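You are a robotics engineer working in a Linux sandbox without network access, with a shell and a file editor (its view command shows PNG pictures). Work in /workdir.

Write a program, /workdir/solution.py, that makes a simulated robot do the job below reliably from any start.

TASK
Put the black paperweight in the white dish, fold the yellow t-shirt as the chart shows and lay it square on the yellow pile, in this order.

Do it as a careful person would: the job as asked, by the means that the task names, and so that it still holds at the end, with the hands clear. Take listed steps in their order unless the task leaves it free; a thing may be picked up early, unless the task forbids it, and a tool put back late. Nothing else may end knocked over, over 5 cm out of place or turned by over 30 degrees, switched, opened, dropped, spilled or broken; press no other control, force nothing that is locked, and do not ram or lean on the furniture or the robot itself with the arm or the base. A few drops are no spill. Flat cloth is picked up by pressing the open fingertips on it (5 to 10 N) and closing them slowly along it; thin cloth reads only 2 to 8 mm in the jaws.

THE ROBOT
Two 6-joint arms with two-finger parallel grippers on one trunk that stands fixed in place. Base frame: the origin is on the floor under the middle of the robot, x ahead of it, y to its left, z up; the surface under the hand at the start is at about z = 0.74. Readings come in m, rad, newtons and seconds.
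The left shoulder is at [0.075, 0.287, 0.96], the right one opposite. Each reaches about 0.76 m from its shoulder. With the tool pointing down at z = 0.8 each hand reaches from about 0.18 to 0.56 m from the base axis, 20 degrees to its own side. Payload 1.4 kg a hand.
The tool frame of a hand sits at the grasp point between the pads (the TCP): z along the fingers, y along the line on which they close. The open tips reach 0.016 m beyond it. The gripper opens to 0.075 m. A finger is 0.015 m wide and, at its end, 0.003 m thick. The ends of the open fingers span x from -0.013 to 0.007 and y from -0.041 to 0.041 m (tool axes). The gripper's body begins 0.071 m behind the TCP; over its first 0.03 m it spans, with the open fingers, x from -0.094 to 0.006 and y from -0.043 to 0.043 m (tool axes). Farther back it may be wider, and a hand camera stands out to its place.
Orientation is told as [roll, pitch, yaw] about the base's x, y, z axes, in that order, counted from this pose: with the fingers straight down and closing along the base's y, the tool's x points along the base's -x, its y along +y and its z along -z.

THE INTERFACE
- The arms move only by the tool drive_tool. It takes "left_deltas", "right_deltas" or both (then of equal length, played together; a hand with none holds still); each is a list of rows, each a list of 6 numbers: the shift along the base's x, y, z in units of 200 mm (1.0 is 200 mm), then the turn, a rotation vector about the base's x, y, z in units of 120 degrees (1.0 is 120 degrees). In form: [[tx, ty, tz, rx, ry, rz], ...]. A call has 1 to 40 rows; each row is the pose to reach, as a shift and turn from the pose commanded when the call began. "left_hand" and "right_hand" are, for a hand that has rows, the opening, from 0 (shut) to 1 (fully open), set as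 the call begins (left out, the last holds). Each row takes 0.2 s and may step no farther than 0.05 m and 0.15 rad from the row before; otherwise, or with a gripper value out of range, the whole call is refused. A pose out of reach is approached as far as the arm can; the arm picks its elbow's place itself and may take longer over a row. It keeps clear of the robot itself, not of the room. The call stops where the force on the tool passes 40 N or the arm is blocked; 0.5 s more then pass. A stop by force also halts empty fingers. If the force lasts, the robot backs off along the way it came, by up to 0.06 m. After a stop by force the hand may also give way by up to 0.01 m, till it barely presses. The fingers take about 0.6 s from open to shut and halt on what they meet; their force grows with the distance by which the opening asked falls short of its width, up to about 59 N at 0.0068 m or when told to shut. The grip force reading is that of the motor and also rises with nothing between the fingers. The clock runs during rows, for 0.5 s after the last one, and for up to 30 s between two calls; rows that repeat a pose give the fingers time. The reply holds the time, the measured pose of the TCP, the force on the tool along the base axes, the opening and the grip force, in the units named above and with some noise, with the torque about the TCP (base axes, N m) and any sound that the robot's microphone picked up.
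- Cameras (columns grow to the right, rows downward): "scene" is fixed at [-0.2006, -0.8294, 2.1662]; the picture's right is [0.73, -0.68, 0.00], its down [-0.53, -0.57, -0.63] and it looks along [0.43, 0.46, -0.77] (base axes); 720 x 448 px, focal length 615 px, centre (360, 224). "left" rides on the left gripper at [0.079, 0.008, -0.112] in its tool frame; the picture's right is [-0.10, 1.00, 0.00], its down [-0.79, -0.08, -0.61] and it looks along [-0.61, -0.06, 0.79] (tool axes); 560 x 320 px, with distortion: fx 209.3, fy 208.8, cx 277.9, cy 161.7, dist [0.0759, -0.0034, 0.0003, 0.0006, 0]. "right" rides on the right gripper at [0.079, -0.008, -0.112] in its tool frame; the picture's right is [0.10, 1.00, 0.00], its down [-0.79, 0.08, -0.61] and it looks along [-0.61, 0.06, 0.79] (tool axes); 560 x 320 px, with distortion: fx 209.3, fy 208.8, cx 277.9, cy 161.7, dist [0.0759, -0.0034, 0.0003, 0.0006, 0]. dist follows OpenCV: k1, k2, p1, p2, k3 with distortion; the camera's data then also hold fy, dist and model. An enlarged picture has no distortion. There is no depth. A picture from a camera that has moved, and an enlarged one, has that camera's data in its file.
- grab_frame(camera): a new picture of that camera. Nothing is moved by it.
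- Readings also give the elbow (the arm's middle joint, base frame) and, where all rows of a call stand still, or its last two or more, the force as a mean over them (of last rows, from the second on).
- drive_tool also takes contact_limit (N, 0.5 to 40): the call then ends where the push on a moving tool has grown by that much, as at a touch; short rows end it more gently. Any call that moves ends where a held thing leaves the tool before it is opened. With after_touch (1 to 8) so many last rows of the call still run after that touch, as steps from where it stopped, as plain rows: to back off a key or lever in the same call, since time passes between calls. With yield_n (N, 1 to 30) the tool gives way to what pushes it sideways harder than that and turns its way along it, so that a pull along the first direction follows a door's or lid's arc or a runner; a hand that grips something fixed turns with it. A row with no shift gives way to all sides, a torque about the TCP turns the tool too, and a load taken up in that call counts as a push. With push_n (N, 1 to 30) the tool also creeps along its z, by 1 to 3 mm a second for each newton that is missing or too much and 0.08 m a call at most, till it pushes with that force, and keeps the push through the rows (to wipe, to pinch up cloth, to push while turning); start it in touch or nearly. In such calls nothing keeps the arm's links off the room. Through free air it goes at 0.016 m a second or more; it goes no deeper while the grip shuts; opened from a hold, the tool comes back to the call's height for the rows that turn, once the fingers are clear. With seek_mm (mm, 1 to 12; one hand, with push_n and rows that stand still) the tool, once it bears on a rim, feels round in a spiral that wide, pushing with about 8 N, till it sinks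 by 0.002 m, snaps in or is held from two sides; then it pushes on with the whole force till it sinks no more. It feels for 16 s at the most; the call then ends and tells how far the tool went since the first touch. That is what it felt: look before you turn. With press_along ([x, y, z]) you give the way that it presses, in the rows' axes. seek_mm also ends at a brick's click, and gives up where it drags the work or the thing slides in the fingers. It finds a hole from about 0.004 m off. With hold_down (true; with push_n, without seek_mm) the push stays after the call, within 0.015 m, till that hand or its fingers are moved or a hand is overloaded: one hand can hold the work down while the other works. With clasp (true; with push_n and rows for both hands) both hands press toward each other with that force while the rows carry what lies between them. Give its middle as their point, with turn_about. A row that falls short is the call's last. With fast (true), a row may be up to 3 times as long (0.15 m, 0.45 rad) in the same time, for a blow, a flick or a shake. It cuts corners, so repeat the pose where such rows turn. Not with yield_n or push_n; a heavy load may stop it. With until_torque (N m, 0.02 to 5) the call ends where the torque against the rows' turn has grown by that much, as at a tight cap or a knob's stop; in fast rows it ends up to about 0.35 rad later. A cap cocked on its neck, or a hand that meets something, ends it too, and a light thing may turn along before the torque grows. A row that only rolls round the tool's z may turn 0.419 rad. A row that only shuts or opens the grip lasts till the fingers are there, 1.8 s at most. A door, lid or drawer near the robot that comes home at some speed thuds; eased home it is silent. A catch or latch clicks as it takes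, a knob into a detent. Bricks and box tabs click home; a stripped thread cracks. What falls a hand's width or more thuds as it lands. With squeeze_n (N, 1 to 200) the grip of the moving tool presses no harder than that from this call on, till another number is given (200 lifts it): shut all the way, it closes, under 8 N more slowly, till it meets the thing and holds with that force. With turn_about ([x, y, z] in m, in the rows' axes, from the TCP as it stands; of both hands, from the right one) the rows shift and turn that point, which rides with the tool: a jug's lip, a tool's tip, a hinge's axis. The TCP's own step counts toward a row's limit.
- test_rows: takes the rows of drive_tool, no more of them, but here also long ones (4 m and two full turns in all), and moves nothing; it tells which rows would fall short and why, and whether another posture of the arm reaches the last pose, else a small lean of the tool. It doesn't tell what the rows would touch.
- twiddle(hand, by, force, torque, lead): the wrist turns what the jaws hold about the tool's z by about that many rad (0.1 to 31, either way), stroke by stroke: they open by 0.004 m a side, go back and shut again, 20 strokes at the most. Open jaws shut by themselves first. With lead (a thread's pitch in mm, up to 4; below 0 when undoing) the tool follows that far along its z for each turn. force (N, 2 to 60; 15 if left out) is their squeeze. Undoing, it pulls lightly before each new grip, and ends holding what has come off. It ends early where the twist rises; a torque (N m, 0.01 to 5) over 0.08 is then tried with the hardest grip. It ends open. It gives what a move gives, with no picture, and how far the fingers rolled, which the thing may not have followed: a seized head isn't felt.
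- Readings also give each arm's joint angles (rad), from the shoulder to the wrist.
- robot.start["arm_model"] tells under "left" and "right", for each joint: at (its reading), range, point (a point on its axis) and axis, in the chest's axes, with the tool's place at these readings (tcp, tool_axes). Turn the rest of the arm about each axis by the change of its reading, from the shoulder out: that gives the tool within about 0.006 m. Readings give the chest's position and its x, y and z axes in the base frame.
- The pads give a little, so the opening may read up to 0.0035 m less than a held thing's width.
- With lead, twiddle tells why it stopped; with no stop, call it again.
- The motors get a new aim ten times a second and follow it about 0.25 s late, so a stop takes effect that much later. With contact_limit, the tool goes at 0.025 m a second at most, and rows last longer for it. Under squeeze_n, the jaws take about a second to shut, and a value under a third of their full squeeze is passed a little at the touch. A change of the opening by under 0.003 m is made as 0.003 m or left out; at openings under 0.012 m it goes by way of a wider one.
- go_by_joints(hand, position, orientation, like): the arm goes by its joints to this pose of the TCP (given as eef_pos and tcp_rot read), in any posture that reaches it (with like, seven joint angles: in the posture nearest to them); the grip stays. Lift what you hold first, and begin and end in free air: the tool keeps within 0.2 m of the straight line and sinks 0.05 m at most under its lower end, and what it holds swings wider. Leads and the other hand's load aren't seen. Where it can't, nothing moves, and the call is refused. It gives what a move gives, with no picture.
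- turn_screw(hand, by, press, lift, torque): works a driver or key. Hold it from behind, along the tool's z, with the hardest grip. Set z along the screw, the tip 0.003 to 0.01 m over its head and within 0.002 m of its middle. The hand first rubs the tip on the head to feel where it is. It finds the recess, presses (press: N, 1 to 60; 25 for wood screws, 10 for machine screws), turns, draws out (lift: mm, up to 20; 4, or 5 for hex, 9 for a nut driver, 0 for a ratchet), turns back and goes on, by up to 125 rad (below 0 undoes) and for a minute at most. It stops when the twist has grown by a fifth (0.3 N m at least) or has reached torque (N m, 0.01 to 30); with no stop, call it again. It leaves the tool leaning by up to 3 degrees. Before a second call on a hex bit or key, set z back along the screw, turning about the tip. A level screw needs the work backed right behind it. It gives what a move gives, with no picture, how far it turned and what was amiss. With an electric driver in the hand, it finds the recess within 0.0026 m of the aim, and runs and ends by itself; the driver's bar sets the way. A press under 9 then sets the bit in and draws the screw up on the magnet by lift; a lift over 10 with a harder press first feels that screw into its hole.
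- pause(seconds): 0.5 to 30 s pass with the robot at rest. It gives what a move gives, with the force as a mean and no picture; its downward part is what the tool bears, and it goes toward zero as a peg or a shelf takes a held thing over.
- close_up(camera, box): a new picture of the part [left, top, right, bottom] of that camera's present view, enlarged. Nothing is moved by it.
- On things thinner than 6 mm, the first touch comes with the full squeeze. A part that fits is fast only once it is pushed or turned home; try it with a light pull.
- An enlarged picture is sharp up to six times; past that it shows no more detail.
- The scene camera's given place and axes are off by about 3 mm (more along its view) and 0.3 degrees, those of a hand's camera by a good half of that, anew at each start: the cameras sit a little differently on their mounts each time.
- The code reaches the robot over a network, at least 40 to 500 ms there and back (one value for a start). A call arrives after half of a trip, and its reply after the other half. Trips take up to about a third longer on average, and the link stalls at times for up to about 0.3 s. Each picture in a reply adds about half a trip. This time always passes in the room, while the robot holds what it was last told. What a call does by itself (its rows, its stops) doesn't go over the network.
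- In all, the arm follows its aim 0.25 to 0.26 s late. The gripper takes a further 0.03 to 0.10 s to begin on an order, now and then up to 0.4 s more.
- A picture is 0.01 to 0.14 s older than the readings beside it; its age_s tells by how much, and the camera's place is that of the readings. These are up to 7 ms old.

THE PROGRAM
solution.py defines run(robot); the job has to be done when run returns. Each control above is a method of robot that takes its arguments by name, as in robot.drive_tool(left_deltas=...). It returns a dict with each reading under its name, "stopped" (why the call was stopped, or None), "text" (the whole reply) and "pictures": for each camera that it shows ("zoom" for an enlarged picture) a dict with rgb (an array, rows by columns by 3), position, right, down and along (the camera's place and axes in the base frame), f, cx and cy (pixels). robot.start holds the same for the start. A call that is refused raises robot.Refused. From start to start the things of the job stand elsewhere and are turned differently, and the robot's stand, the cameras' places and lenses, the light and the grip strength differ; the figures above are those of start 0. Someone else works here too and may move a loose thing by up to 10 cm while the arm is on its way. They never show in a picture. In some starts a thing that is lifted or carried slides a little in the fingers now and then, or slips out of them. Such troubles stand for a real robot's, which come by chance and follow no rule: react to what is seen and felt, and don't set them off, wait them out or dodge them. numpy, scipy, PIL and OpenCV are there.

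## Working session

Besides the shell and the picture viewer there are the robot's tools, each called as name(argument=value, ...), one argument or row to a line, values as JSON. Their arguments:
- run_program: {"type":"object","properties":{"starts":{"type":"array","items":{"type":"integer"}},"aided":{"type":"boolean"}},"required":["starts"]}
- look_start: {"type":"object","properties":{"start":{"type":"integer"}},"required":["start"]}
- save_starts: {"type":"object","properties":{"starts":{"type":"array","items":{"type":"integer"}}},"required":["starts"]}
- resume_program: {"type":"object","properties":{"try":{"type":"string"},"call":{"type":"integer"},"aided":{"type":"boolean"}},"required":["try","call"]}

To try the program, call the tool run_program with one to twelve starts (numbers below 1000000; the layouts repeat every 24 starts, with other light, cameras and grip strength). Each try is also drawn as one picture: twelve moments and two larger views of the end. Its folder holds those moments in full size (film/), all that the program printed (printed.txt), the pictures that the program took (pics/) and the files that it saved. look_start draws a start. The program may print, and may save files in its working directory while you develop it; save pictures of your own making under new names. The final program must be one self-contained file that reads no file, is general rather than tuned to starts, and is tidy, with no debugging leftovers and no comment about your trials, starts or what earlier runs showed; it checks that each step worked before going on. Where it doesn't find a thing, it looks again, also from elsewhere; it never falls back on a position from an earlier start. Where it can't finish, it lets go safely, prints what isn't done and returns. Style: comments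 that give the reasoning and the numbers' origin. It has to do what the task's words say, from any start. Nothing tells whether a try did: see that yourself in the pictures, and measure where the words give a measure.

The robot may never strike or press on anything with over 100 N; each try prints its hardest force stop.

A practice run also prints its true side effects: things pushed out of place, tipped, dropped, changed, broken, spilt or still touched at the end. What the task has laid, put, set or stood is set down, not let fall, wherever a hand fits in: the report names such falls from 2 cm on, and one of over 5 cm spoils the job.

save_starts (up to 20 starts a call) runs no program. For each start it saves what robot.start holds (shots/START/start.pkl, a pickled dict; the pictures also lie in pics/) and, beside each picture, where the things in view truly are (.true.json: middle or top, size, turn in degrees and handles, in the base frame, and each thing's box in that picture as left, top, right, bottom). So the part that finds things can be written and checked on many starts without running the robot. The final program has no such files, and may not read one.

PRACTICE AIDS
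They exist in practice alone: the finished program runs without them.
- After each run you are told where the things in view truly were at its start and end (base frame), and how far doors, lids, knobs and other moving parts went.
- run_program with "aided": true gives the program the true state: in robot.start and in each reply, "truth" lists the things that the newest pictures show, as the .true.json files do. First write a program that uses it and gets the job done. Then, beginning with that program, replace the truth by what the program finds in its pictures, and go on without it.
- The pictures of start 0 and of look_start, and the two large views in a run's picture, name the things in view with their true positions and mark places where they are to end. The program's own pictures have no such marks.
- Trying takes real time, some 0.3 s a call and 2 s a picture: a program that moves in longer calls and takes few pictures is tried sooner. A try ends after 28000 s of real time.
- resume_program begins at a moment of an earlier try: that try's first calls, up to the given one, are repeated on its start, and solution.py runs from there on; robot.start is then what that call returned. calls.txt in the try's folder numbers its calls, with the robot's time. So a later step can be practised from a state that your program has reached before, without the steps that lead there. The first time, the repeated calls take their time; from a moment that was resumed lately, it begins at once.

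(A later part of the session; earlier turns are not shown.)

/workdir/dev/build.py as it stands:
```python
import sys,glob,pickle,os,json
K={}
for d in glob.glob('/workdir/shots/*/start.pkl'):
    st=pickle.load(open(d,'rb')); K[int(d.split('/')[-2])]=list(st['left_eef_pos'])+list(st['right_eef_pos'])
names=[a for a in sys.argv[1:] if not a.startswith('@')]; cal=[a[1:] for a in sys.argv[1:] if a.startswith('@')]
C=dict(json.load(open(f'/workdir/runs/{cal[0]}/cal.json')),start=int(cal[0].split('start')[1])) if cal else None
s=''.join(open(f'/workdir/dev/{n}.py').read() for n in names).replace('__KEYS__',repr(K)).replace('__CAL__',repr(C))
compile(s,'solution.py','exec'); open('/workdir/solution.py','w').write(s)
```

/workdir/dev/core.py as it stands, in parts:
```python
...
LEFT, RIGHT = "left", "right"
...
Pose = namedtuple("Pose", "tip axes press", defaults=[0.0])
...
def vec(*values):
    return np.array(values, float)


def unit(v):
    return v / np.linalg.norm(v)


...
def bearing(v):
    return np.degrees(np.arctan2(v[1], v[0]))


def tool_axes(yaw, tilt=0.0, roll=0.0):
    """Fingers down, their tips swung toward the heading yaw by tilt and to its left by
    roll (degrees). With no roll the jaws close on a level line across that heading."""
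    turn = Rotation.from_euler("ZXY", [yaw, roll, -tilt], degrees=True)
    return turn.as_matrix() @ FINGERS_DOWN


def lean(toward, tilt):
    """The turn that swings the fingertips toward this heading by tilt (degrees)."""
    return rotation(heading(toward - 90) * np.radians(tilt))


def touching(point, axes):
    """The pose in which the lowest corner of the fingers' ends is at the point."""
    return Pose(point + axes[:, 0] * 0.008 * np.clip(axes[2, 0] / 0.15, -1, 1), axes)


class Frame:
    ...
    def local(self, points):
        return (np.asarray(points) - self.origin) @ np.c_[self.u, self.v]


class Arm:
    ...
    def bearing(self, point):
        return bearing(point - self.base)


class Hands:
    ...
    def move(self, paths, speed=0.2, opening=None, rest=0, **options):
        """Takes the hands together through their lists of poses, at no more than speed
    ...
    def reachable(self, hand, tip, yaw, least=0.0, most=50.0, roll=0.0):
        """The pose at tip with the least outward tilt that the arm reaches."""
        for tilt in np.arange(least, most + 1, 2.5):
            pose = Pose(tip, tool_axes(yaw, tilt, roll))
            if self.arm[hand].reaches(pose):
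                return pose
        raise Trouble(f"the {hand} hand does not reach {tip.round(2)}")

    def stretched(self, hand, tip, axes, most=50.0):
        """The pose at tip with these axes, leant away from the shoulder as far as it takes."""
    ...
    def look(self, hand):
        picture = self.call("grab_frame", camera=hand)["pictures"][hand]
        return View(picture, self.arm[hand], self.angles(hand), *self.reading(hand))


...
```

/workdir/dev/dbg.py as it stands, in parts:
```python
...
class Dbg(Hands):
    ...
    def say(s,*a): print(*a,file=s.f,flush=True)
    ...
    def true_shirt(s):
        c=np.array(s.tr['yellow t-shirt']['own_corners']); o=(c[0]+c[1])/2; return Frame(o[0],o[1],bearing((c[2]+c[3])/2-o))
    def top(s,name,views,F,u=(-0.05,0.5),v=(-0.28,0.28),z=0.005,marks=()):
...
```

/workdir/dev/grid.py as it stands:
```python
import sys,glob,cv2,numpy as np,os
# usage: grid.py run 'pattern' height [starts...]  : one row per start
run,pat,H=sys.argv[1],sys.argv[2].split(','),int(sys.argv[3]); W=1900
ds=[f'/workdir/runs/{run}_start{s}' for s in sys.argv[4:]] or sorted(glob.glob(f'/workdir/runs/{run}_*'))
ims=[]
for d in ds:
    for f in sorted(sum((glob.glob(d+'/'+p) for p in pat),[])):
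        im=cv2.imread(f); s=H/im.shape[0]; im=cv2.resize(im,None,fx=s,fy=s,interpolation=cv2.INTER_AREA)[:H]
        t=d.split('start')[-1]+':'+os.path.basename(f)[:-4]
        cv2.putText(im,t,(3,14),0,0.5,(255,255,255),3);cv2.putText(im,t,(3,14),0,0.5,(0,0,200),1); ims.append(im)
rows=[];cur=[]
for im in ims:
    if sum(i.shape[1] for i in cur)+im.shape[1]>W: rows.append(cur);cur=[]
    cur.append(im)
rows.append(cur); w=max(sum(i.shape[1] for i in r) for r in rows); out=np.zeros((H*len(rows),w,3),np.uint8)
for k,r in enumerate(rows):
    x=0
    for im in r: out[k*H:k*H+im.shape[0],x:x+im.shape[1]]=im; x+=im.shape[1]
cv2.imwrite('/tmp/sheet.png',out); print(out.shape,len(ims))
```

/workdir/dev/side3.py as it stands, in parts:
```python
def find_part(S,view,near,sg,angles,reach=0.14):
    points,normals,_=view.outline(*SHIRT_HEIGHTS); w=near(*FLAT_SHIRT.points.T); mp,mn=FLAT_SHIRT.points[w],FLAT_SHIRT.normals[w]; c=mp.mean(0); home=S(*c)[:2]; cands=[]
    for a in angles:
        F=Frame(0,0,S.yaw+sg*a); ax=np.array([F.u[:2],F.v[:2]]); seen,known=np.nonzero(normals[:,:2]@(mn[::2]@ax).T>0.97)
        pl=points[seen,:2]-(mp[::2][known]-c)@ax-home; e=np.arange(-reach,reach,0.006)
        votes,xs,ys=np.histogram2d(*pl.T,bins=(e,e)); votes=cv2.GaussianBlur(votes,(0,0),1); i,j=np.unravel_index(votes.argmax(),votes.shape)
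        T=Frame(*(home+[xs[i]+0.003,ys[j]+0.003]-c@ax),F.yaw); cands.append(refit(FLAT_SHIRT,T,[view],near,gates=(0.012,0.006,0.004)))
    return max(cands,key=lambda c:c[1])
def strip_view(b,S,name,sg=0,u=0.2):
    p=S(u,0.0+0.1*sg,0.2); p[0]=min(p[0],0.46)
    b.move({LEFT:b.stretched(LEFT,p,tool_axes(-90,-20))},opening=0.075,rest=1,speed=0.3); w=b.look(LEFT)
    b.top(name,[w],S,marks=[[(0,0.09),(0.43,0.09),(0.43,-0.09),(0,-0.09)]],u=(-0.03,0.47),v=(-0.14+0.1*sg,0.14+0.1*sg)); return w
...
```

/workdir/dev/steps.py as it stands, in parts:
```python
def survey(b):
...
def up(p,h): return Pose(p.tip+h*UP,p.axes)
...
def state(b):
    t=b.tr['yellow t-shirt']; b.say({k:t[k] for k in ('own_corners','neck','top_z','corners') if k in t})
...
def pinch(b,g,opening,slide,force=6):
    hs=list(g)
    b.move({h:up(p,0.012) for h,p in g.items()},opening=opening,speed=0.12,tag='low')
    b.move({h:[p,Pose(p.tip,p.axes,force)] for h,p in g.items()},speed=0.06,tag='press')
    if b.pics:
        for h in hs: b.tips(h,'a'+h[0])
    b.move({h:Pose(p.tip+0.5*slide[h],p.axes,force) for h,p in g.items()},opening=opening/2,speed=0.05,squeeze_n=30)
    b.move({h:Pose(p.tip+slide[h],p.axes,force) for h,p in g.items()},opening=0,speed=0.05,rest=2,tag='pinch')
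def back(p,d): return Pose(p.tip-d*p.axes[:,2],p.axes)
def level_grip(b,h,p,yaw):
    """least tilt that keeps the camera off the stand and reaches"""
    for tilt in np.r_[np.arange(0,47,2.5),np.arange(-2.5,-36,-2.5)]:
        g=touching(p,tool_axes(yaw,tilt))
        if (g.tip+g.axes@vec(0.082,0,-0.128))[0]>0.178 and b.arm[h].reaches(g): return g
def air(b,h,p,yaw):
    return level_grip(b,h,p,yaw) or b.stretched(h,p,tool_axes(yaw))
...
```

View /workdir/start0/pics/000_scene.png

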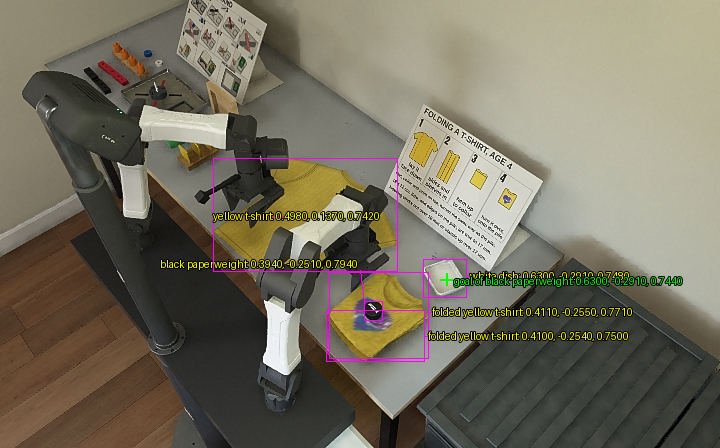

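```bash
cd /workdir; cat > dev/side4.py <<'E'
CUFF_T=unit(vec(0.249,0.205)-vec(0.341,0.262)); CUFF_N=vec(-CUFF_T[1],CUFF_T[0]); CUFF_N*=-np.sign(CUFF_N[1]); CUFF_A=np.degrees(np.arctan2(CUFF_N[0],-CUFF_N[1]))
SS=(0.1,0.3,0.5,0.7,0.9,1)
def arc_z(s,r,land): return 0.001+np.interp(s,[0,0.1,0.3,0.5,0.7,0.9,1],np.array([0,0.3,0.6,0.68,0.52,0.2,0])*r+np.array([0,0.4,0.8,1,1,1,1])*land)
def strip_view(b,S,name,sg=0,u=0.2):
    p=S(u,0.0+0.1*sg,0.2); p[0]=min(p[0],0.46)
    b.move({LEFT:b.stretched(LEFT,p,tool_axes(-90,-12))},opening=0.075,rest=1,speed=0.3); w=b.look(LEFT)
    b.top(name,[w],S,marks=[[(0,0.09),(0.43,0.09),(0.43,-0.09),(0,-0.09)]],u=(-0.03,0.47),v=(-0.14+0.1*sg,0.14+0.1*sg)); return w
def leant(p,toward,tilt): return Pose(p.tip,lean(toward,tilt)@p.axes)
def seam_grip(b,h,S,sg,P):
    for u in np.arange(P['u'],0.3,0.005):
        g=level_grip(b,h,S(u,sg*(0.167-P['inside']),0.001),S.yaw)
        if g and g.tip[0]>P['xmin']: return u,g
def take_sleeve(b,S,A,sg,P):
    m=vec(1,sg); h=LEFT; op=P['op']
    for along in np.arange(P['along'],0.09,0.01):
        grip=vec(0.341,0.262)+along*CUFF_T+P['inside']*CUFF_N; g=level_grip(b,h,A(*grip*m,0.001),A.yaw+sg*CUFF_A)
        if g: break
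    b.move({h:[up(b.goal[h],0.01),back(up(g,0.03),0.07),back(g,0.04)]},opening=op,tag='hover')
    pinch(b,{h:g},op,{h:(A(*CUFF_N*m)-A.origin)*op/2})
    G=grip+CUFF_N*op/2; first=S.local(A(*G*m))*m; r=G[1]-P['fold']; last=vec(G[0]+P['end'],G[1]-2*r+P['slack']); land=0.012+0.004*(sg>0)
    def pose(s,lift=0,on=0):
        w=first+s*(last-first)+on*CUFF_N*[-1,1]
        return air(b,h,S(*w*m,lift+arc_z(s,r*P['sarc'],land)),(A.yaw+sg*CUFF_A)*(1-s)+s*(S.yaw-sg*CUFF_A))
    return pose
def release(b,h,pose,P):
    b.move({h:pose(1,on=P['on'])},opening=0.025,speed=0.06)
    b.move({h:pose(1,0.05,on=P['on'])})
def take_seam(b,h,S,sg,P):
    op=P['op']; u,g=seam_grip(b,h,S,sg,P); b.say('seam u',u,'tilt',np.degrees(np.arccos(-g.axes[2,2])).round())
    b.move({h:[up(b.goal[h],0.01),air(b,h,g.tip+[0.02,0,0.08],S.yaw)]},opening=op,speed=0.25)
    pinch(b,{h:g},op,{h:-sg*S.v*op/2})
    v=0.167-P['inside']-op/2; r=v-P['fold']; W=2*r-P['slack']
    def pose(s,lift=0,on=0):
        return air(b,h,S(u+P['bump']*np.sin(np.pi*s)+s*P['F'],sg*(v-s*W-on),lift+arc_z(s,r*P['arc'],0.010)),S.yaw)
    return pose
def both(b,S,sg,P):
    b.move({LEFT:b.reachable(LEFT,vec(0.42,0.3,0.9),0)},speed=0.3)
    c=take_seam(b,RIGHT,S,sg,P); L=lambda p:leant(p,90,P['lean'])
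    b.move({RIGHT:L(c(0.03,0.004))},tag='lean')
    s=take_sleeve(b,S,S,sg,P)
    b.move({LEFT:[s(t) for t in SS],RIGHT:[L(c(t)) for t in SS]},speed=0.12,tag='over')
    release(b,LEFT,s,P); b.move({LEFT:b.reachable(LEFT,vec(0.42,0.3,0.9),0)},speed=0.3)
    b.move({RIGHT:c(1)},tag='upright'); release(b,RIGHT,c,P)
    b.move({RIGHT:b.reachable(RIGHT,vec(0.33,-0.25,0.92),0)},speed=0.3)
def held(b,S,sg,P):
    b.move({RIGHT:b.reachable(RIGHT,vec(0.33,-0.3,0.92),20)},speed=0.3)
    c=take_seam(b,LEFT,S,sg,P)
    b.move({LEFT:[c(t) for t in SS]},speed=0.12,tag='over'); release(b,LEFT,c,P)
    strip_view(b,S,'a',sg)
    p=S(*vec(0.25,0.22*sg),0.14); d=p-b.arm[LEFT].base; r=np.linalg.norm(d[:2]); p[:2]-=d[:2]/r*max(0,r-0.5)
    b.move({LEFT:[b.reachable(LEFT,p,b.arm[LEFT].bearing(p))]},opening=0.075,rest=1,speed=0.3)
    A,n1=find_part(S,b.look(LEFT),lambda u,v:(sg*v>0.19),sg,range(-10,60,7)); b.say('sleeve',n1,(A(0.31,sg*0.23)-S(0.31,sg*0.23))[:2],A.yaw-S.yaw)
    if P['hold']:
        p=S(max(0.03,0.232-S.origin[0]),sg*0.05,0.004); g=b.stretched(RIGHT,p,tool_axes(90,35)); g=touching(g.tip,g.axes)
        b.move({RIGHT:[up(g,0.08),up(g,0.02)]},opening=0.02,speed=0.25)
        b.move({RIGHT:[g,Pose(g.tip,g.axes,6)]},speed=0.06,tag='hold')
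    s=take_sleeve(b,S,A,sg,P)
    b.move({LEFT:[s(t) for t in SS]},speed=0.12,tag='over'); release(b,LEFT,s,P)
    if P['hold']: b.move({RIGHT:[up(g,0.05),b.reachable(RIGHT,vec(0.33,-0.25,0.92),20)]},speed=0.25)
E
python3 - <<'E'
s=open('/workdir/dev/side3.py').read(); i=s.index('def strip_view'); open('/workdir/dev/find.py','w').write(s[:i])
E
cat > dev/e17.py <<'E'

def run(robot):
    b=Dbg(robot); b.pics=False
    P=dict(op=0.03,along=0.035,inside=0.016,slack=0.005,arc=0.9,sarc=0.9,on=0.035,end=0.0,u=0.025,xmin=0.19,fold=0.09,bump=0.0,F=0,hold=1,lean=30,mode=held)
    two=dict(mode=both,xmin=0.235)
    P.update({24:two,3:dict(two,end=0.01),6:dict(two,lean=15),9:dict(two,along=0.05),1:dict(two,u=0.06),5:dict(two,along=0.02),
      27:dict(bump=0.015),30:dict(end=0.015,bump=0.015),33:dict(end=0.01,F=0.01,along=0.05,bump=0.015),0:dict(end=0.025,F=0.015,bump=0.015),29:dict(hold=0,end=0.015,F=-0.01),34:dict(hold=0,end=0.02,along=0.06)}.get(b.start,{}))
    S=survey(b); S=b.true_shirt()
    P['mode'](b,S,-1,P); strip_view(b,S,'b'); state(b)
E
python3 dev/build.py core dbg steps find side4 e17 && echo ok
```

```text
ok
```

run_program(
  starts=[24,3,6,9,1,5,27,30,33,0,29,34],
  aided=true,
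)

```text
start 24: the program ran to its end; ended at 62 s after 34 calls; force stops 0; side effects: none; picture: runs/026_start24/film.png
truly, at the start (base frame, m): black paperweight middle [0.394, -0.251, 0.794], turned -94.0 degrees; tee dish top [0.63, -0.291, 0.744], turned -110.0 degrees; yellow t-shirt middle [0.498, 0.137, 0.742], its own corners (two of the hem, then the upper outer ends) [[0.277, -0.042, 0.742], [0.257, 0.29, 0.742], [0.598, 0.396, 0.743], [0.627, -0.108, 0.743]], the middle of its top edge [0.701, 0.149, 0.742], 100% lying open; folded yellow t-shirt middle [0.411, -0.255, 0.771], turned -92.0 degrees; folded yellow t-shirt middle [0.41, -0.254, 0.75], turned -95.0 degrees; white dish middle [0.63, -0.291, 0.748], turned -110.0 degrees
truly, at the end (base frame, m): black paperweight middle [0.394, -0.251, 0.794], turned -94.0 degrees; tee dish top [0.63, -0.291, 0.744], turned -110.0 degrees; yellow t-shirt middle [0.492, 0.164, 0.744], its own corners (two of the hem, then the upper outer ends) [[0.273, 0.099, 0.758], [0.26, 0.286, 0.742], [0.604, 0.379, 0.742], [0.592, 0.208, 0.754]], the middle of its top edge [0.694, 0.131, 0.742], 75% lying open; folded yellow t-shirt middle [0.411, -0.255, 0.771], turned -92.0 degrees; folded yellow t-shirt middle [0.41, -0.254, 0.75], turned -95.0 degrees; white dish middle [0.63, -0.291, 0.748], turned -110.0 degrees

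start 3: the program ran to its end; ended at 63 s after 34 calls; force stops 0; side effects: none; picture: runs/026_start3/film.png
truly, at the start (base frame, m): black paperweight middle [0.343, -0.277, 0.794], turned -95.0 degrees; tee dish top [0.623, -0.18, 0.744], turned -86.0 degrees; yellow t-shirt middle [0.441, 0.171, 0.742], its own corners (two of the hem, then the upper outer ends) [[0.206, 0.01, 0.742], [0.214, 0.342, 0.742], [0.562, 0.42, 0.743], [0.55, -0.084, 0.743]], the middle of its top edge [0.644, 0.166, 0.742], 100% lying open; folded yellow t-shirt middle [0.36, -0.282, 0.771], turned -94.0 degrees; folded yellow t-shirt middle [0.359, -0.282, 0.75], turned -96.0 degrees; white dish middle [0.623, -0.18, 0.748], turned -86.0 degrees; folding chart middle [0.8, -0.22, 0.873], turned -90.0 degrees
truly, at the end (base frame, m): black paperweight middle [0.343, -0.277, 0.794], turned -95.0 degrees; tee dish top [0.623, -0.18, 0.744], turned -86.0 degrees; yellow t-shirt middle [0.435, 0.2, 0.745], its own corners (two of the hem, then the upper outer ends) [[0.218, 0.159, 0.761], [0.208, 0.335, 0.742], [0.558, 0.411, 0.742], [0.552, 0.22, 0.754]], the middle of its top edge [0.632, 0.168, 0.742], 75% lying open; folded yellow t-shirt middle [0.36, -0.282, 0.771], turned -94.0 degrees; folded yellow t-shirt middle [0.359, -0.282, 0.75], turned -96.0 degrees; white dish middle [0.623, -0.18, 0.748], turned -86.0 degrees

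start 6: the program ran to its end; ended at 62 s after 34 calls; force stops 0; side effects: none; picture: runs/026_start6/film.png
truly, at the start (base frame, m): black paperweight middle [0.339, -0.265, 0.794], turned -93.0 degrees; tee dish top [0.595, -0.228, 0.744], turned -75.0 degrees; yellow t-shirt middle [0.451, 0.155, 0.742], its own corners (two of the hem, then the upper outer ends) [[0.226, -0.019, 0.742], [0.214, 0.313, 0.742], [0.557, 0.411, 0.743], [0.575, -0.093, 0.743]], the middle of its top edge [0.654, 0.162, 0.742], 100% lying open; folded yellow t-shirt middle [0.357, -0.269, 0.771], turned -92.0 degrees; folded yellow t-shirt middle [0.355, -0.268, 0.75], turned -94.0 degrees; white dish middle [0.595, -0.228, 0.748], turned -75.0 degrees
truly, at the end (base frame, m): black paperweight middle [0.339, -0.265, 0.794], turned -93.0 degrees; tee dish top [0.595, -0.228, 0.744], turned -75.0 degrees; yellow t-shirt middle [0.438, 0.157, 0.744], its own corners (two of the hem, then the upper outer ends) [[0.225, 0.118, 0.755], [0.21, 0.314, 0.742], [0.555, 0.401, 0.742], [0.527, -0.091, 0.742]], the middle of its top edge [0.641, 0.148, 0.742], 95% lying open; folded yellow t-shirt middle [0.357, -0.269, 0.771], turned -92.0 degrees; folded yellow t-shirt middle [0.355, -0.268, 0.75], turned -94.0 degrees; white dish middle [0.595, -0.228, 0.748], turned -75.0 degrees

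start 9: the program ran to its end; ended at 52 s after 34 calls; force stops 0; side effects: none; picture: runs/026_start9/film.png
truly, at the start (base frame, m): black paperweight middle [0.338, -0.316, 0.794], turned -94.0 degrees; tee dish top [0.555, -0.308, 0.744], turned -91.0 degrees; yellow t-shirt middle [0.476, 0.14, 0.742], its own corners (two of the hem, then the upper outer ends) [[0.245, -0.027, 0.742], [0.245, 0.306, 0.742], [0.591, 0.392, 0.743], [0.591, -0.113, 0.743]], the middle of its top edge [0.679, 0.14, 0.742], 100% lying open; folded yellow t-shirt middle [0.355, -0.321, 0.771], turned -93.0 degrees; folded yellow t-shirt middle [0.354, -0.32, 0.75], turned -95.0 degrees; white dish middle [0.555, -0.308, 0.748], turned -91.0 degrees
truly, at the end (base frame, m): black paperweight middle [0.338, -0.316, 0.794], turned -94.0 degrees; yellow t-shirt middle [0.472, 0.17, 0.745], its own corners (two of the hem, then the upper outer ends) [[0.251, 0.125, 0.772], [0.251, 0.308, 0.742], [0.589, 0.384, 0.742], [0.572, 0.187, 0.754]], the middle of its top edge [0.671, 0.13, 0.742], 75% lying open; folded yellow t-shirt middle [0.355, -0.321, 0.771], turned -93.0 degrees; folded yellow t-shirt middle [0.354, -0.32, 0.75], turned -95.0 degrees; white dish middle [0.555, -0.308, 0.748], turned -91.0 degrees

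start 1: the program ran to its end; ended at 43 s after 34 calls; force stops 0; side effects: child tee is still touched; picture: runs/026_start1/film.png
truly, at the start (base frame, m): black paperweight middle [0.3, -0.251, 0.794], turned -91.0 degrees; tee dish top [0.535, -0.192, 0.744], turned -72.0 degrees; yellow t-shirt middle [0.426, 0.14, 0.742], its own corners (two of the hem, then the upper outer ends) [[0.195, -0.027, 0.742], [0.195, 0.306, 0.742], [0.541, 0.392, 0.743], [0.541, -0.113, 0.743]], the middle of its top edge [0.629, 0.14, 0.742], 100% lying open; folded yellow t-shirt middle [0.318, -0.255, 0.771], turned -90.0 degrees; folded yellow t-shirt middle [0.316, -0.252, 0.75], turned -92.0 degrees; white dish middle [0.535, -0.192, 0.748], turned -72.0 degrees
truly, at the end (base frame, m): black paperweight middle [0.3, -0.251, 0.794], turned -91.0 degrees; tee dish top [0.535, -0.192, 0.744], turned -72.0 degrees; yellow t-shirt middle [0.421, 0.138, 0.743], its own corners (two of the hem, then the upper outer ends) [[0.206, 0.016, 0.755], [0.188, 0.294, 0.742], [0.532, 0.388, 0.742], [0.528, -0.113, 0.742]], the middle of its top edge [0.623, 0.137, 0.742], 99% lying open; folded yellow t-shirt middle [0.316, -0.252, 0.75], turned -92.0 degrees; folded yellow t-shirt middle [0.318, -0.255, 0.771], turned -90.0 degrees; white dish middle [0.535, -0.192, 0.748], turned -72.0 degrees

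start 5: the program ran to its end; ended at 60 s after 34 calls; force stops 0; side effects: none; picture: runs/026_start5/film.png
truly, at the start (base frame, m): black paperweight middle [0.389, -0.257, 0.794], turned -89.0 degrees; tee dish top [0.652, -0.187, 0.744], turned -100.0 degrees; yellow t-shirt middle [0.512, 0.146, 0.742], its own corners (two of the hem, then the upper outer ends) [[0.28, -0.02, 0.742], [0.281, 0.313, 0.742], [0.628, 0.398, 0.743], [0.626, -0.107, 0.743]], the middle of its top edge [0.715, 0.145, 0.742], 100% lying open; folded yellow t-shirt middle [0.407, -0.259, 0.771], turned -88.0 degrees; folded yellow t-shirt middle [0.405, -0.255, 0.75], turned -90.0 degrees
truly, at the end (base frame, m): black paperweight middle [0.389, -0.257, 0.794], turned -89.0 degrees; tee dish top [0.652, -0.187, 0.744], turned -100.0 degrees; yellow t-shirt middle [0.51, 0.183, 0.744], its own corners (two of the hem, then the upper outer ends) [[0.282, 0.12, 0.757], [0.307, 0.333, 0.742], [0.634, 0.384, 0.741], [0.6, 0.226, 0.756]], the middle of its top edge [0.707, 0.127, 0.742], 73% lying open; folded yellow t-shirt middle [0.407, -0.259, 0.771], turned -88.0 degrees; folded yellow t-shirt middle [0.405, -0.255, 0.75], turned -90.0 degrees; white dish middle [0.652, -0.187, 0.748], turned -100.0 degrees

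start 27: the program ran to its end; ended at 66 s after 38 calls; force stops 0; side effects: none; picture: runs/026_start27/film.png
truly, at the start (base frame, m): black paperweight middle [0.343, -0.277, 0.794], turned -95.0 degrees; tee dish top [0.623, -0.18, 0.744], turned -86.0 degrees; yellow t-shirt middle [0.441, 0.171, 0.742], its own corners (two of the hem, then the upper outer ends) [[0.206, 0.01, 0.742], [0.214, 0.342, 0.742], [0.562, 0.42, 0.743], [0.55, -0.084, 0.743]], the middle of its top edge [0.644, 0.166, 0.742], 100% lying open; folded yellow t-shirt middle [0.36, -0.282, 0.771], turned -94.0 degrees; folded yellow t-shirt middle [0.359, -0.282, 0.75], turned -96.0 degrees; tote lid middle [0.495, -0.725, 0.886], turned 180.0 degrees; storage tote middle [0.495, -0.725, 0.737], turned 180.0 degrees
truly, at the end (base frame, m): black paperweight middle [0.343, -0.277, 0.794], turned -95.0 degrees; tee dish top [0.623, -0.18, 0.744], turned -86.0 degrees; yellow t-shirt middle [0.428, 0.186, 0.744], its own corners (two of the hem, then the upper outer ends) [[0.224, 0.148, 0.758], [0.207, 0.344, 0.742], [0.557, 0.418, 0.742], [0.525, -0.056, 0.742]], the middle of its top edge [0.617, 0.194, 0.742], 89% lying open; folded yellow t-shirt middle [0.36, -0.282, 0.771], turned -94.0 degrees; folded yellow t-shirt middle [0.359, -0.282, 0.75], turned -96.0 degrees; white dish middle [0.623, -0.18, 0.748], turned -86.0 degrees; cup divider middle [0.389, 0.58, 0.778], turned -90.0 degrees; cup divider middle [0.349, 0.58, 0.778], turned -90.0 degrees

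start 30: the program ran to its end; ended at 68 s after 38 calls; force stops 0; side effects: none; picture: runs/026_start30/film.png
truly, at the start (base frame, m): black paperweight middle [0.339, -0.265, 0.794], turned -93.0 degrees; tee dish top [0.595, -0.228, 0.744], turned -75.0 degrees; yellow t-shirt middle [0.451, 0.155, 0.742], its own corners (two of the hem, then the upper outer ends) [[0.226, -0.019, 0.742], [0.214, 0.313, 0.742], [0.557, 0.411, 0.743], [0.575, -0.093, 0.743]], the middle of its top edge [0.654, 0.162, 0.742], 100% lying open; folded yellow t-shirt middle [0.357, -0.269, 0.771], turned -92.0 degrees; folded yellow t-shirt middle [0.355, -0.268, 0.75], turned -94.0 degrees; tote lid middle [0.495, -0.725, 0.886], turned 180.0 degrees; red paint tube middle [0.01, -0.823, 0.83], turned 83.0 degrees; storage tote middle [0.495, -0.725, 0.737], turned 180.0 degrees
truly, at the end (base frame, m): black paperweight middle [0.339, -0.265, 0.794], turned -93.0 degrees; tee dish top [0.595, -0.228, 0.744], turned -75.0 degrees; yellow t-shirt middle [0.429, 0.213, 0.745], its own corners (two of the hem, then the upper outer ends) [[0.205, 0.097, 0.743], [0.212, 0.367, 0.742], [0.567, 0.423, 0.742], [0.546, 0.206, 0.753]], the middle of its top edge [0.623, 0.171, 0.742], 78% lying open; folded yellow t-shirt middle [0.357, -0.269, 0.771], turned -92.0 degrees; folded yellow t-shirt middle [0.355, -0.268, 0.75], turned -94.0 degrees; white dish middle [0.595, -0.228, 0.748], turned -75.0 degrees

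start 33: the program ran to its end; ended at 63 s after 38 calls; force stops 0; side effects: none; picture: runs/026_start33/film.png
truly, at the start (base frame, m): black paperweight middle [0.338, -0.316, 0.794], turned -94.0 degrees; tee dish top [0.555, -0.308, 0.744], turned -91.0 degrees; yellow t-shirt middle [0.476, 0.14, 0.742], its own corners (two of the hem, then the upper outer ends) [[0.245, -0.027, 0.742], [0.245, 0.306, 0.742], [0.591, 0.392, 0.743], [0.591, -0.113, 0.743]], the middle of its top edge [0.679, 0.14, 0.742], 100% lying open; folded yellow t-shirt middle [0.355, -0.321, 0.771], turned -93.0 degrees; folded yellow t-shirt middle [0.354, -0.32, 0.75], turned -95.0 degrees; white dish middle [0.555, -0.308, 0.748], turned -91.0 degrees; folding chart middle [0.773, -0.216, 0.873], turned -95.0 degrees
truly, at the end (base frame, m): black paperweight middle [0.338, -0.316, 0.794], turned -94.0 degrees; tee dish top [0.555, -0.308, 0.744], turned -91.0 degrees; yellow t-shirt middle [0.466, 0.182, 0.745], its own corners (two of the hem, then the upper outer ends) [[0.236, 0.082, 0.758], [0.235, 0.308, 0.742], [0.584, 0.398, 0.742], [0.577, 0.205, 0.761]], the middle of its top edge [0.659, 0.171, 0.742], 77% lying open; folded yellow t-shirt middle [0.355, -0.321, 0.771], turned -93.0 degrees; folded yellow t-shirt middle [0.354, -0.32, 0.75], turned -95.0 degrees; white dish middle [0.555, -0.308, 0.748], turned -91.0 degrees

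start 0: the program ran to its end; ended at 68 s after 38 calls; force stops 0; side effects: none; picture: runs/026_start0/film.png
truly, at the start (base frame, m): black paperweight middle [0.394, -0.251, 0.794], turned -94.0 degrees; tee dish top [0.63, -0.291, 0.744], turned -110.0 degrees; yellow t-shirt middle [0.498, 0.137, 0.742], its own corners (two of the hem, then the upper outer ends) [[0.277, -0.042, 0.742], [0.257, 0.29, 0.742], [0.598, 0.396, 0.743], [0.627, -0.108, 0.743]], the middle of its top edge [0.701, 0.149, 0.742], 100% lying open; folded yellow t-shirt middle [0.411, -0.255, 0.771], turned -92.0 degrees; folded yellow t-shirt middle [0.41, -0.254, 0.75], turned -95.0 degrees; white dish middle [0.63, -0.291, 0.748], turned -110.0 degrees
truly, at the end (base frame, m): black paperweight middle [0.394, -0.251, 0.794], turned -94.0 degrees; tee dish top [0.63, -0.291, 0.744], turned -110.0 degrees; yellow t-shirt middle [0.49, 0.143, 0.744], its own corners (two of the hem, then the upper outer ends) [[0.289, 0.111, 0.765], [0.251, 0.283, 0.742], [0.592, 0.391, 0.742], [0.585, -0.096, 0.742]], the middle of its top edge [0.693, 0.144, 0.742], 91% lying open; folded yellow t-shirt middle [0.411, -0.255, 0.771], turned -92.0 degrees; folded yellow t-shirt middle [0.41, -0.254, 0.75], turned -95.0 degrees; white dish middle [0.63, -0.291, 0.748], turned -110.0 degrees

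start 29: the program ran to its end; ended at 55 s after 35 calls; force stops 0; side effects: none; picture: runs/026_start29/film.png
truly, at the start (base frame, m): black paperweight middle [0.389, -0.257, 0.794], turned -89.0 degrees; tee dish top [0.652, -0.187, 0.744], turned -100.0 degrees; yellow t-shirt middle [0.512, 0.146, 0.742], its own corners (two of the hem, then the upper outer ends) [[0.28, -0.02, 0.742], [0.281, 0.313, 0.742], [0.628, 0.398, 0.743], [0.626, -0.107, 0.743]], the middle of its top edge [0.715, 0.145, 0.742], 100% lying open; folded yellow t-shirt middle [0.407, -0.259, 0.771], turned -88.0 degrees; folded yellow t-shirt middle [0.405, -0.255, 0.75], turned -90.0 degrees; white dish middle [0.652, -0.187, 0.748], turned -100.0 degrees
truly, at the end (base frame, m): black paperweight middle [0.389, -0.257, 0.794], turned -89.0 degrees; tee dish top [0.652, -0.187, 0.744], turned -100.0 degrees; yellow t-shirt middle [0.501, 0.199, 0.745], its own corners (two of the hem, then the upper outer ends) [[0.282, 0.162, 0.747], [0.281, 0.333, 0.742], [0.623, 0.4, 0.742], [0.626, 0.216, 0.759]], the middle of its top edge [0.693, 0.166, 0.742], 70% lying open; folded yellow t-shirt middle [0.407, -0.259, 0.771], turned -88.0 degrees; folded yellow t-shirt middle [0.405, -0.255, 0.75], turned -90.0 degrees; white dish middle [0.652, -0.187, 0.748], turned -100.0 degrees

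start 34: the program ran to its end; ended at 57 s after 35 calls; force stops 0; side effects: none; picture: runs/026_start34/film.png
truly, at the start (base frame, m): black paperweight middle [0.354, -0.293, 0.794], turned -90.0 degrees; tee dish top [0.611, -0.333, 0.744], turned -77.0 degrees; yellow t-shirt middle [0.445, 0.088, 0.742], its own corners (two of the hem, then the upper outer ends) [[0.221, -0.088, 0.742], [0.207, 0.245, 0.742], [0.549, 0.345, 0.743], [0.57, -0.159, 0.743]], the middle of its top edge [0.648, 0.097, 0.742], 100% lying open; folded yellow t-shirt middle [0.372, -0.295, 0.771], turned -88.0 degrees; folded yellow t-shirt middle [0.37, -0.292, 0.75], turned -91.0 degrees
truly, at the end (base frame, m): black paperweight middle [0.354, -0.293, 0.794], turned -90.0 degrees; tee dish top [0.611, -0.333, 0.744], turned -77.0 degrees; yellow t-shirt middle [0.438, 0.121, 0.745], its own corners (two of the hem, then the upper outer ends) [[0.219, 0.077, 0.746], [0.201, 0.243, 0.742], [0.546, 0.339, 0.742], [0.575, 0.14, 0.757]], the middle of its top edge [0.636, 0.088, 0.742], 74% lying open; folded yellow t-shirt middle [0.372, -0.295, 0.771], turned -88.0 degrees; folded yellow t-shirt middle [0.37, -0.292, 0.75], turned -91.0 degrees; white dish middle [0.611, -0.333, 0.748], turned -77.0 degrees
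```

```bash
cd /workdir; python3 dev/grid.py 026 '*_b.png' 480 24 3 6 9 1 5 27 30 33 0 29 34; for s in 24 6 1 27; do echo == $s; cut -c1-200 runs/026_start$s/log.txt | grep -v own_c | tail -n +3; done
```

```text
(960, 1883, 3) 12
== 24
seam u 0.025 tilt 0.0
[15] low      t=25 w=37 r [ 0.296 -0.031  0.75 ] e=[-5 -6 -3] 2d F=[0 0 1] o=30.3
[16] press    t=26 w=51 r [ 0.302 -0.027  0.742] e=[ 1 -2  1] 0d F=[ 2 -1  9] o=30.3
[18] pinch    t=29 w=97 r [ 0.3   -0.018  0.742] e=[ 1 -8  1] 1d F=[-1 -3  8] o=3.1
[19] lean     t=31 w=125 r [ 0.296 -0.014  0.745] e=[-4 -6 -5] 2d F=[ 2  2 -2] o=2.7
[20] hover    t=35 w=171 l [ 0.575 -0.078  0.768] e=[-6  0 -8] 2d F=[-5  4  0] o=30.3
[21] low      t=36 w=185 l [ 0.608 -0.095  0.763] e=[ 3 -5  4] 1d F=[-5  4  1] o=30.3
[22] press    t=37 w=205 l [ 0.601 -0.091  0.748] e=[-3 -1  2] 1d F=[0 0 8] o=30.3
[24] pinch    t=41 w=263 l [ 0.608 -0.087  0.75 ] e=[ -4 -11   3] 2d F=[ 4 -5  7] o=3.1
[25] over     t=45 w=358 l [0.597 0.179 0.757] e=[-1  0  1] 0d F=[-1  0  1] o=3.1 | r [0.294 0.074 0.751] e=[-1 -2  0] 0d F=[-1 -3  3] o=2.7
[29] upright  t=52 w=471 r [0.297 0.082 0.753] e=[2 5 2] 2d F=[-3 -4  0] o=2.7
== 6
seam u 0.025 tilt 8.0
[15] low      t=26 w=38 r [ 0.24  -0.007  0.753] e=[-3 -4 -1] 1d F=[0 0 2] o=29.7
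[16] press    t=28 w=50 r [ 0.243 -0.004  0.743] e=[0 0 1] 0d F=[1 0 8] o=29.7
[18] pinch    t=31 w=107 r [0.242 0.005 0.743] e=[-1 -7  1] 2d F=[ 0 -3  7] o=3.1
[19] lean     t=33 w=148 r [0.241 0.011 0.75 ] e=[-2 -3  0] 1d F=[ 2  3 -2] o=3.1
   !![20] left hand out of reach, approached as far as the arm can: row 11 (row 11: the arm would meet the other arm; short by 0.028 m and 0.052 rad)
[20] hover    t=36 w=224 l [ 0.511 -0.03   0.842] e=[-25  36  62] 3d F=[-4  3  0] o=29.4
   !![21] left hand out of reach, approached as far as the arm can: row 1 (row 1: the arm would meet the other arm; short by 0.048 m and 0.017 rad)
[21] low      t=37 w=251 l [ 0.511 -0.029  0.842] e=[-42  46  85] 3d F=[-4  3  0] o=29.4
   !![22] left hand out of reach, approached as far as the arm can: row 1 (row 1: the arm would meet the other arm; short by 0.039 m and 0.017 rad)
[22] press    t=38 w=280 l [ 0.511 -0.03   0.842] e=[-42  46  97] 3d F=[-4  3  0] o=29.4
[24] pinch    t=41 w=333 l [ 0.558 -0.064  0.749] e=[-3 -2  4] 0d F=[ 0 -1  2] o=0.0
[25] over     t=45 w=443 l [0.546 0.188 0.746] e=[ 0 -3 -7] 3d F=[ 4 -1 -1] o=0.0 | r [0.239 0.099 0.754] e=[1 1 2] 0d F=[-2 -4  1] o=3.1
[29] upright  t=51 w=573 r [0.241 0.11  0.755] e=[ 2 12  3] 3d F=[-1 -2  1] o=3.1
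== 1
seam u 0.06 tilt 5.0
[15] low      t=22 w=35 r [ 0.246 -0.017  0.755] e=[-4 -5  1] 1d F=[0 0 0] o=30.7
   !![16] right hand out of reach, approached as far as the arm can: row 4 (row 4: the arm would meet the robot's body; short by 0.01 m and 0.017 rad)
[16] press    t=24 w=47 r [ 0.248 -0.014  0.742] e=[-2 -3  1] 1d F=[ 0 -2  6] o=30.7
   !![17] right hand out of reach, approached as far as the arm can: row 1 (row 1: the arm would meet the robot's body; short by 0.012 m and 0.017 rad)
   !![18] right hand out of reach, approached as far as the arm can: row 1 (row 1: the arm would meet the robot's body; short by 0.014 m and 0.035 rad)
[18] pinch    t=26 w=83 r [ 0.248 -0.012  0.742] e=[ -3 -16   1] 0d F=[ 1 -1  6] o=3.6
   !![19] right hand out of reach, approached as far as the arm can: row 1 (row 1: the arm would meet the robot's body; short by 0.003 m and 0.052 rad)
[19] lean     t=27 w=96 r [ 0.249 -0.011  0.743] e=[ -1 -17  -8] 27d F=[3 1 8] o=3.6
   !![20] left hand out of reach, approached as far as the arm can: row 9 (row 9: the arm would meet the other arm; short by 0.021 m and 0.035 rad)
[20] hover    t=30 w=135 l [0.474 0.014 0.851] e=[-33  99  70] 10d F=[-2  3  0] o=30.4
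   !![21] left hand out of reach, approached as far as the arm can: row 1 (row 1: the arm would meet the other arm; short by 0.046 m and 0.052 rad)
[21] low      t=30 w=148 l [0.474 0.014 0.851] e=[-46 109  94] 10d F=[-3  2  1] o=30.4
   !![22] left hand out of reach, approached as far as the arm can: row 1 (row 1: the arm would meet the other arm; short by 0.037 m and 0.052 rad)
[22] press    t=31 w=158 l [0.474 0.014 0.851] e=[-46 109 106] 10d F=[-2  1  1] o=30.4
   !![23] left hand out of reach, approached as far as the arm can: row 1 (row 1: the arm would meet the other arm; short by 0.038 m and 0.035 rad)
   !![24] left hand out of reach, approached as far as the arm can: row 1 (row 1: the arm would meet the other arm; short by 0.038 m and 0.035 rad)
[24] pinch    t=33 w=180 l [0.476 0.013 0.851] e=[-52  95 107] 10d F=[-2  1  1] o=0.0
   !![25] right hand out of reach, approached as far as the arm can: row 3 (row 3: the arm would meet the robot's body; short by 0.004 m and 0.087 rad)
[25] over     t=34 w=201 l [ 0.515 -0.042  0.776] e=[  -8 -214   23] 61d F=[-4  3  0] o=0.0 | r [ 0.247 -0.001  0.743] e=[ -3 -92  -9] 13d F=[1 0 3] o=3.3
   !![29] right hand out of reach, approached as far as the arm can: row 1 (row 1: the arm would meet the robot's body; short by 0.041 m and 0.035 rad)
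[29] upright  t=39 w=272 r [0.249 0.002 0.743] e=[ -1 -89  -8] 18d F=[ 0 -1  2] o=3.3
   !![30] right hand out of reach, approached as far as the arm can: row 2 (row 2: the arm would meet the other arm; short by 0.032 m and 0.087 rad)
   !![31] right hand out of reach, approached as far as the arm can: row 1 (row 1: the arm would meet the other arm; short by 0.033 m and 0.07 rad)
   !![32] right hand out of reach, approached as far as the arm can: row 1 (row 1: the arm would meet the other arm; short by 0.033 m and 0.122 rad)
   !![33] left hand out of reach, approached as far as the arm can: row 1 (row 1: the arm would meet the other arm; short by 0.009 m and 0.087 rad)
== 27
seam u 0.025 tilt 18.0
[15] low      t=23 w=36 l [0.222 0.028 0.753] e=[-2  3 -3] 1d F=[0 0 1] o=30.3
[16] press    t=24 w=50 l [0.222 0.028 0.745] e=[-2  3  1] 1d F=[ 0 -1 10] o=30.3
[18] pinch    t=28 w=100 l [0.223 0.038 0.745] e=[-1 -2  2] 1d F=[ 0 -2  5] o=3.4
[19] over     t=30 w=151 l [0.225 0.126 0.753] e=[-1 -1  0] 0d F=[ 0 -1  2] o=3.4
sleeve 1.0 [-0.0381  0.0189] -13.547146448633985
   !![26] right hand out of reach, approached as far as the arm can: row 11 (row 11: the arm would meet the other arm; short by 0.023 m and 0.07 rad)
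[27] hold     t=43 w=206 r [0.237 0.132 0.75 ] e=[-1  0  2] 1d F=[1 0 5] o=19.4
[28] hover    t=45 w=230 l [ 0.48  -0.04   0.781] e=[-4  2  0] 1d F=[-1  0  1] o=40.1
[29] low      t=46 w=246 l [ 0.5   -0.052  0.78 ] e=[ 9 -2 25] 3d F=[-7  7  1] o=29.9
[30] press    t=48 w=272 l [ 0.496 -0.048  0.766] e=[ 4  2 23] 2d F=[-10   8   4] o=29.9
   !![31] stopped in row 1 (left hand): the arm was blocked (forearm on the other arm); the commanded pose is now the measured one
   !![32] left hand out of reach, approached as far as the arm can: row 1 (row 1: the arm would meet the other arm; short by 0.01 m and 0.017 rad)
[32] pinch    t=50 w=312 l [ 0.499 -0.046  0.772] e=[-3 -6 29] 2d F=[0 0 1] o=0.0
[33] over     t=54 w=379 l [0.535 0.202 0.742] e=[ -3   1 -11] 1d F=[0 0 3] o=0.0
```

View /tmp/sheet.png

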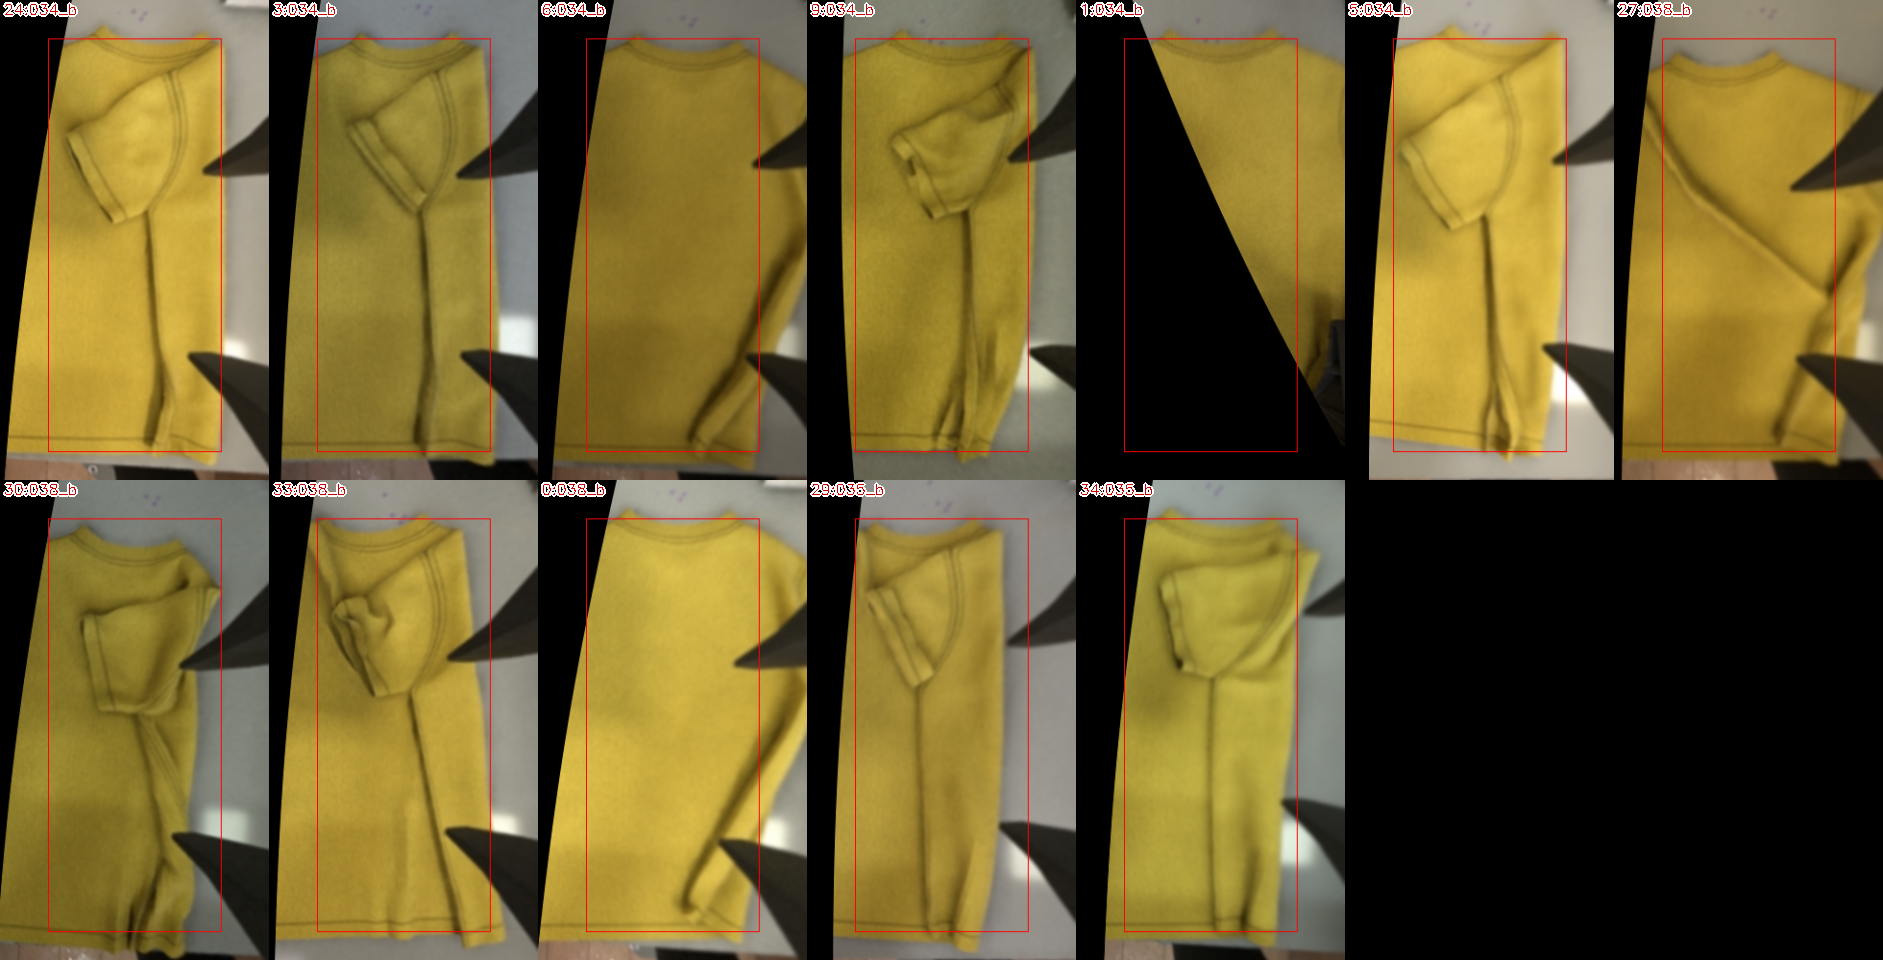

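```bash
cd /workdir; ls runs/026_start29/pics; for s in 29 34; do cut -c1-200 runs/026_start$s/log.txt | grep -v own_c | tail -n +3; done; python3 - <<'E'
import cv2,glob,numpy as np
ims=[]
for s in (29,34):
    fs=sorted(glob.glob(f'/workdir/runs/026_start{s}/pics/*_left.png'))[-3:]
    ims.append(np.hstack([cv2.imread(f) for f in fs]))
cv2.imwrite('/tmp/sheet.png',np.vstack(ims))
E
```

```text
000_left.json
000_left.png
000_right.json
000_right.png
000_scene.json
000_scene.png
002_left.json
002_left.png
003_right.json
003_right.png
006_left.json
006_left.png
007_right.json
007_right.png
009_left.json
009_left.png
010_right.json
010_right.png
013_left.json
013_left.png
014_right.json
014_right.png
028_left.json
028_left.png
030_left.json
030_left.png
043_left.json
043_left.png
seam u 0.025 tilt 0.0
[15] low      t=22 w=37 l [0.301 0.004 0.752] e=[-4  8 -1] 1d F=[1 0 2] o=30.2
[16] press    t=24 w=54 l [ 0.305 -0.     0.745] e=[0 5 4] 0d F=[ 0  3 11] o=30.2
[18] pinch    t=26 w=91 l [0.307 0.006 0.746] e=[ 2 -4  5] 1d F=[ 2 -3  8] o=2.9
[19] over     t=28 w=129 l [0.29  0.096 0.751] e=[-6 -1  0] 1d F=[ 0 -1  4] o=3.5
sleeve 1.0 [-0.0615  0.0192] -13.525768340347053
[26] hover    t=39 w=180 l [ 0.52  -0.051  0.771] e=[-7  6 -8] 2d F=[-5  4  1] o=35.0
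[27] low      t=40 w=181 l [ 0.545 -0.07   0.755] e=[ 2  3 -2] 1d F=[-5  4  0] o=30.0
[28] press    t=41 w=194 l [ 0.543 -0.07   0.75 ] e=[0 3 4] 1d F=[-4  3 10] o=30.0
[30] pinch    t=43 w=231 l [ 0.547 -0.069  0.75 ] e=[-6 -8  5] 1d F=[-5  1  9] o=3.2
[31] over     t=48 w=311 l [0.625 0.18  0.756] e=[-4 -1 -1] 2d F=[1 0 1] o=3.1
seam u 0.025 tilt 10.0
[15] low      t=22 w=39 l [ 0.234 -0.07   0.753] e=[-4  2 -1] 1d F=[0 0 1] o=30.4
[16] press    t=24 w=54 l [ 0.236 -0.07   0.746] e=[-2  1  4] 0d F=[ 0  1 10] o=30.4
[18] pinch    t=26 w=93 l [ 0.237 -0.064  0.747] e=[ 0 -7  5] 2d F=[ 0 -4  7] o=3.1
[19] over     t=28 w=125 l [0.23  0.032 0.754] e=[-3  1  1] 1d F=[ 2 -2 -1] o=3.1
sleeve 0.9807692307692307 [-0.0444  0.0159] -11.740498605896862
[26] hover    t=39 w=175 l [ 0.465 -0.096  0.776] e=[-7  4 -4] 2d F=[-4  3  0] o=29.7
[27] low      t=40 w=176 l [ 0.483 -0.113  0.754] e=[-2 -1 -2] 0d F=[-3  3  1] o=29.7
[28] press    t=42 w=190 l [ 0.481 -0.112  0.751] e=[-4  0  7] 0d F=[-3  2  9] o=29.7
[30] pinch    t=45 w=234 l [ 0.489 -0.107  0.753] e=[-6 -6  9] 1d F=[0 0 6] o=3.1
[31] over     t=49 w=313 l [0.547 0.115 0.764] e=[ 2 -1  8] 1d F=[0 1 1] o=3.1
```

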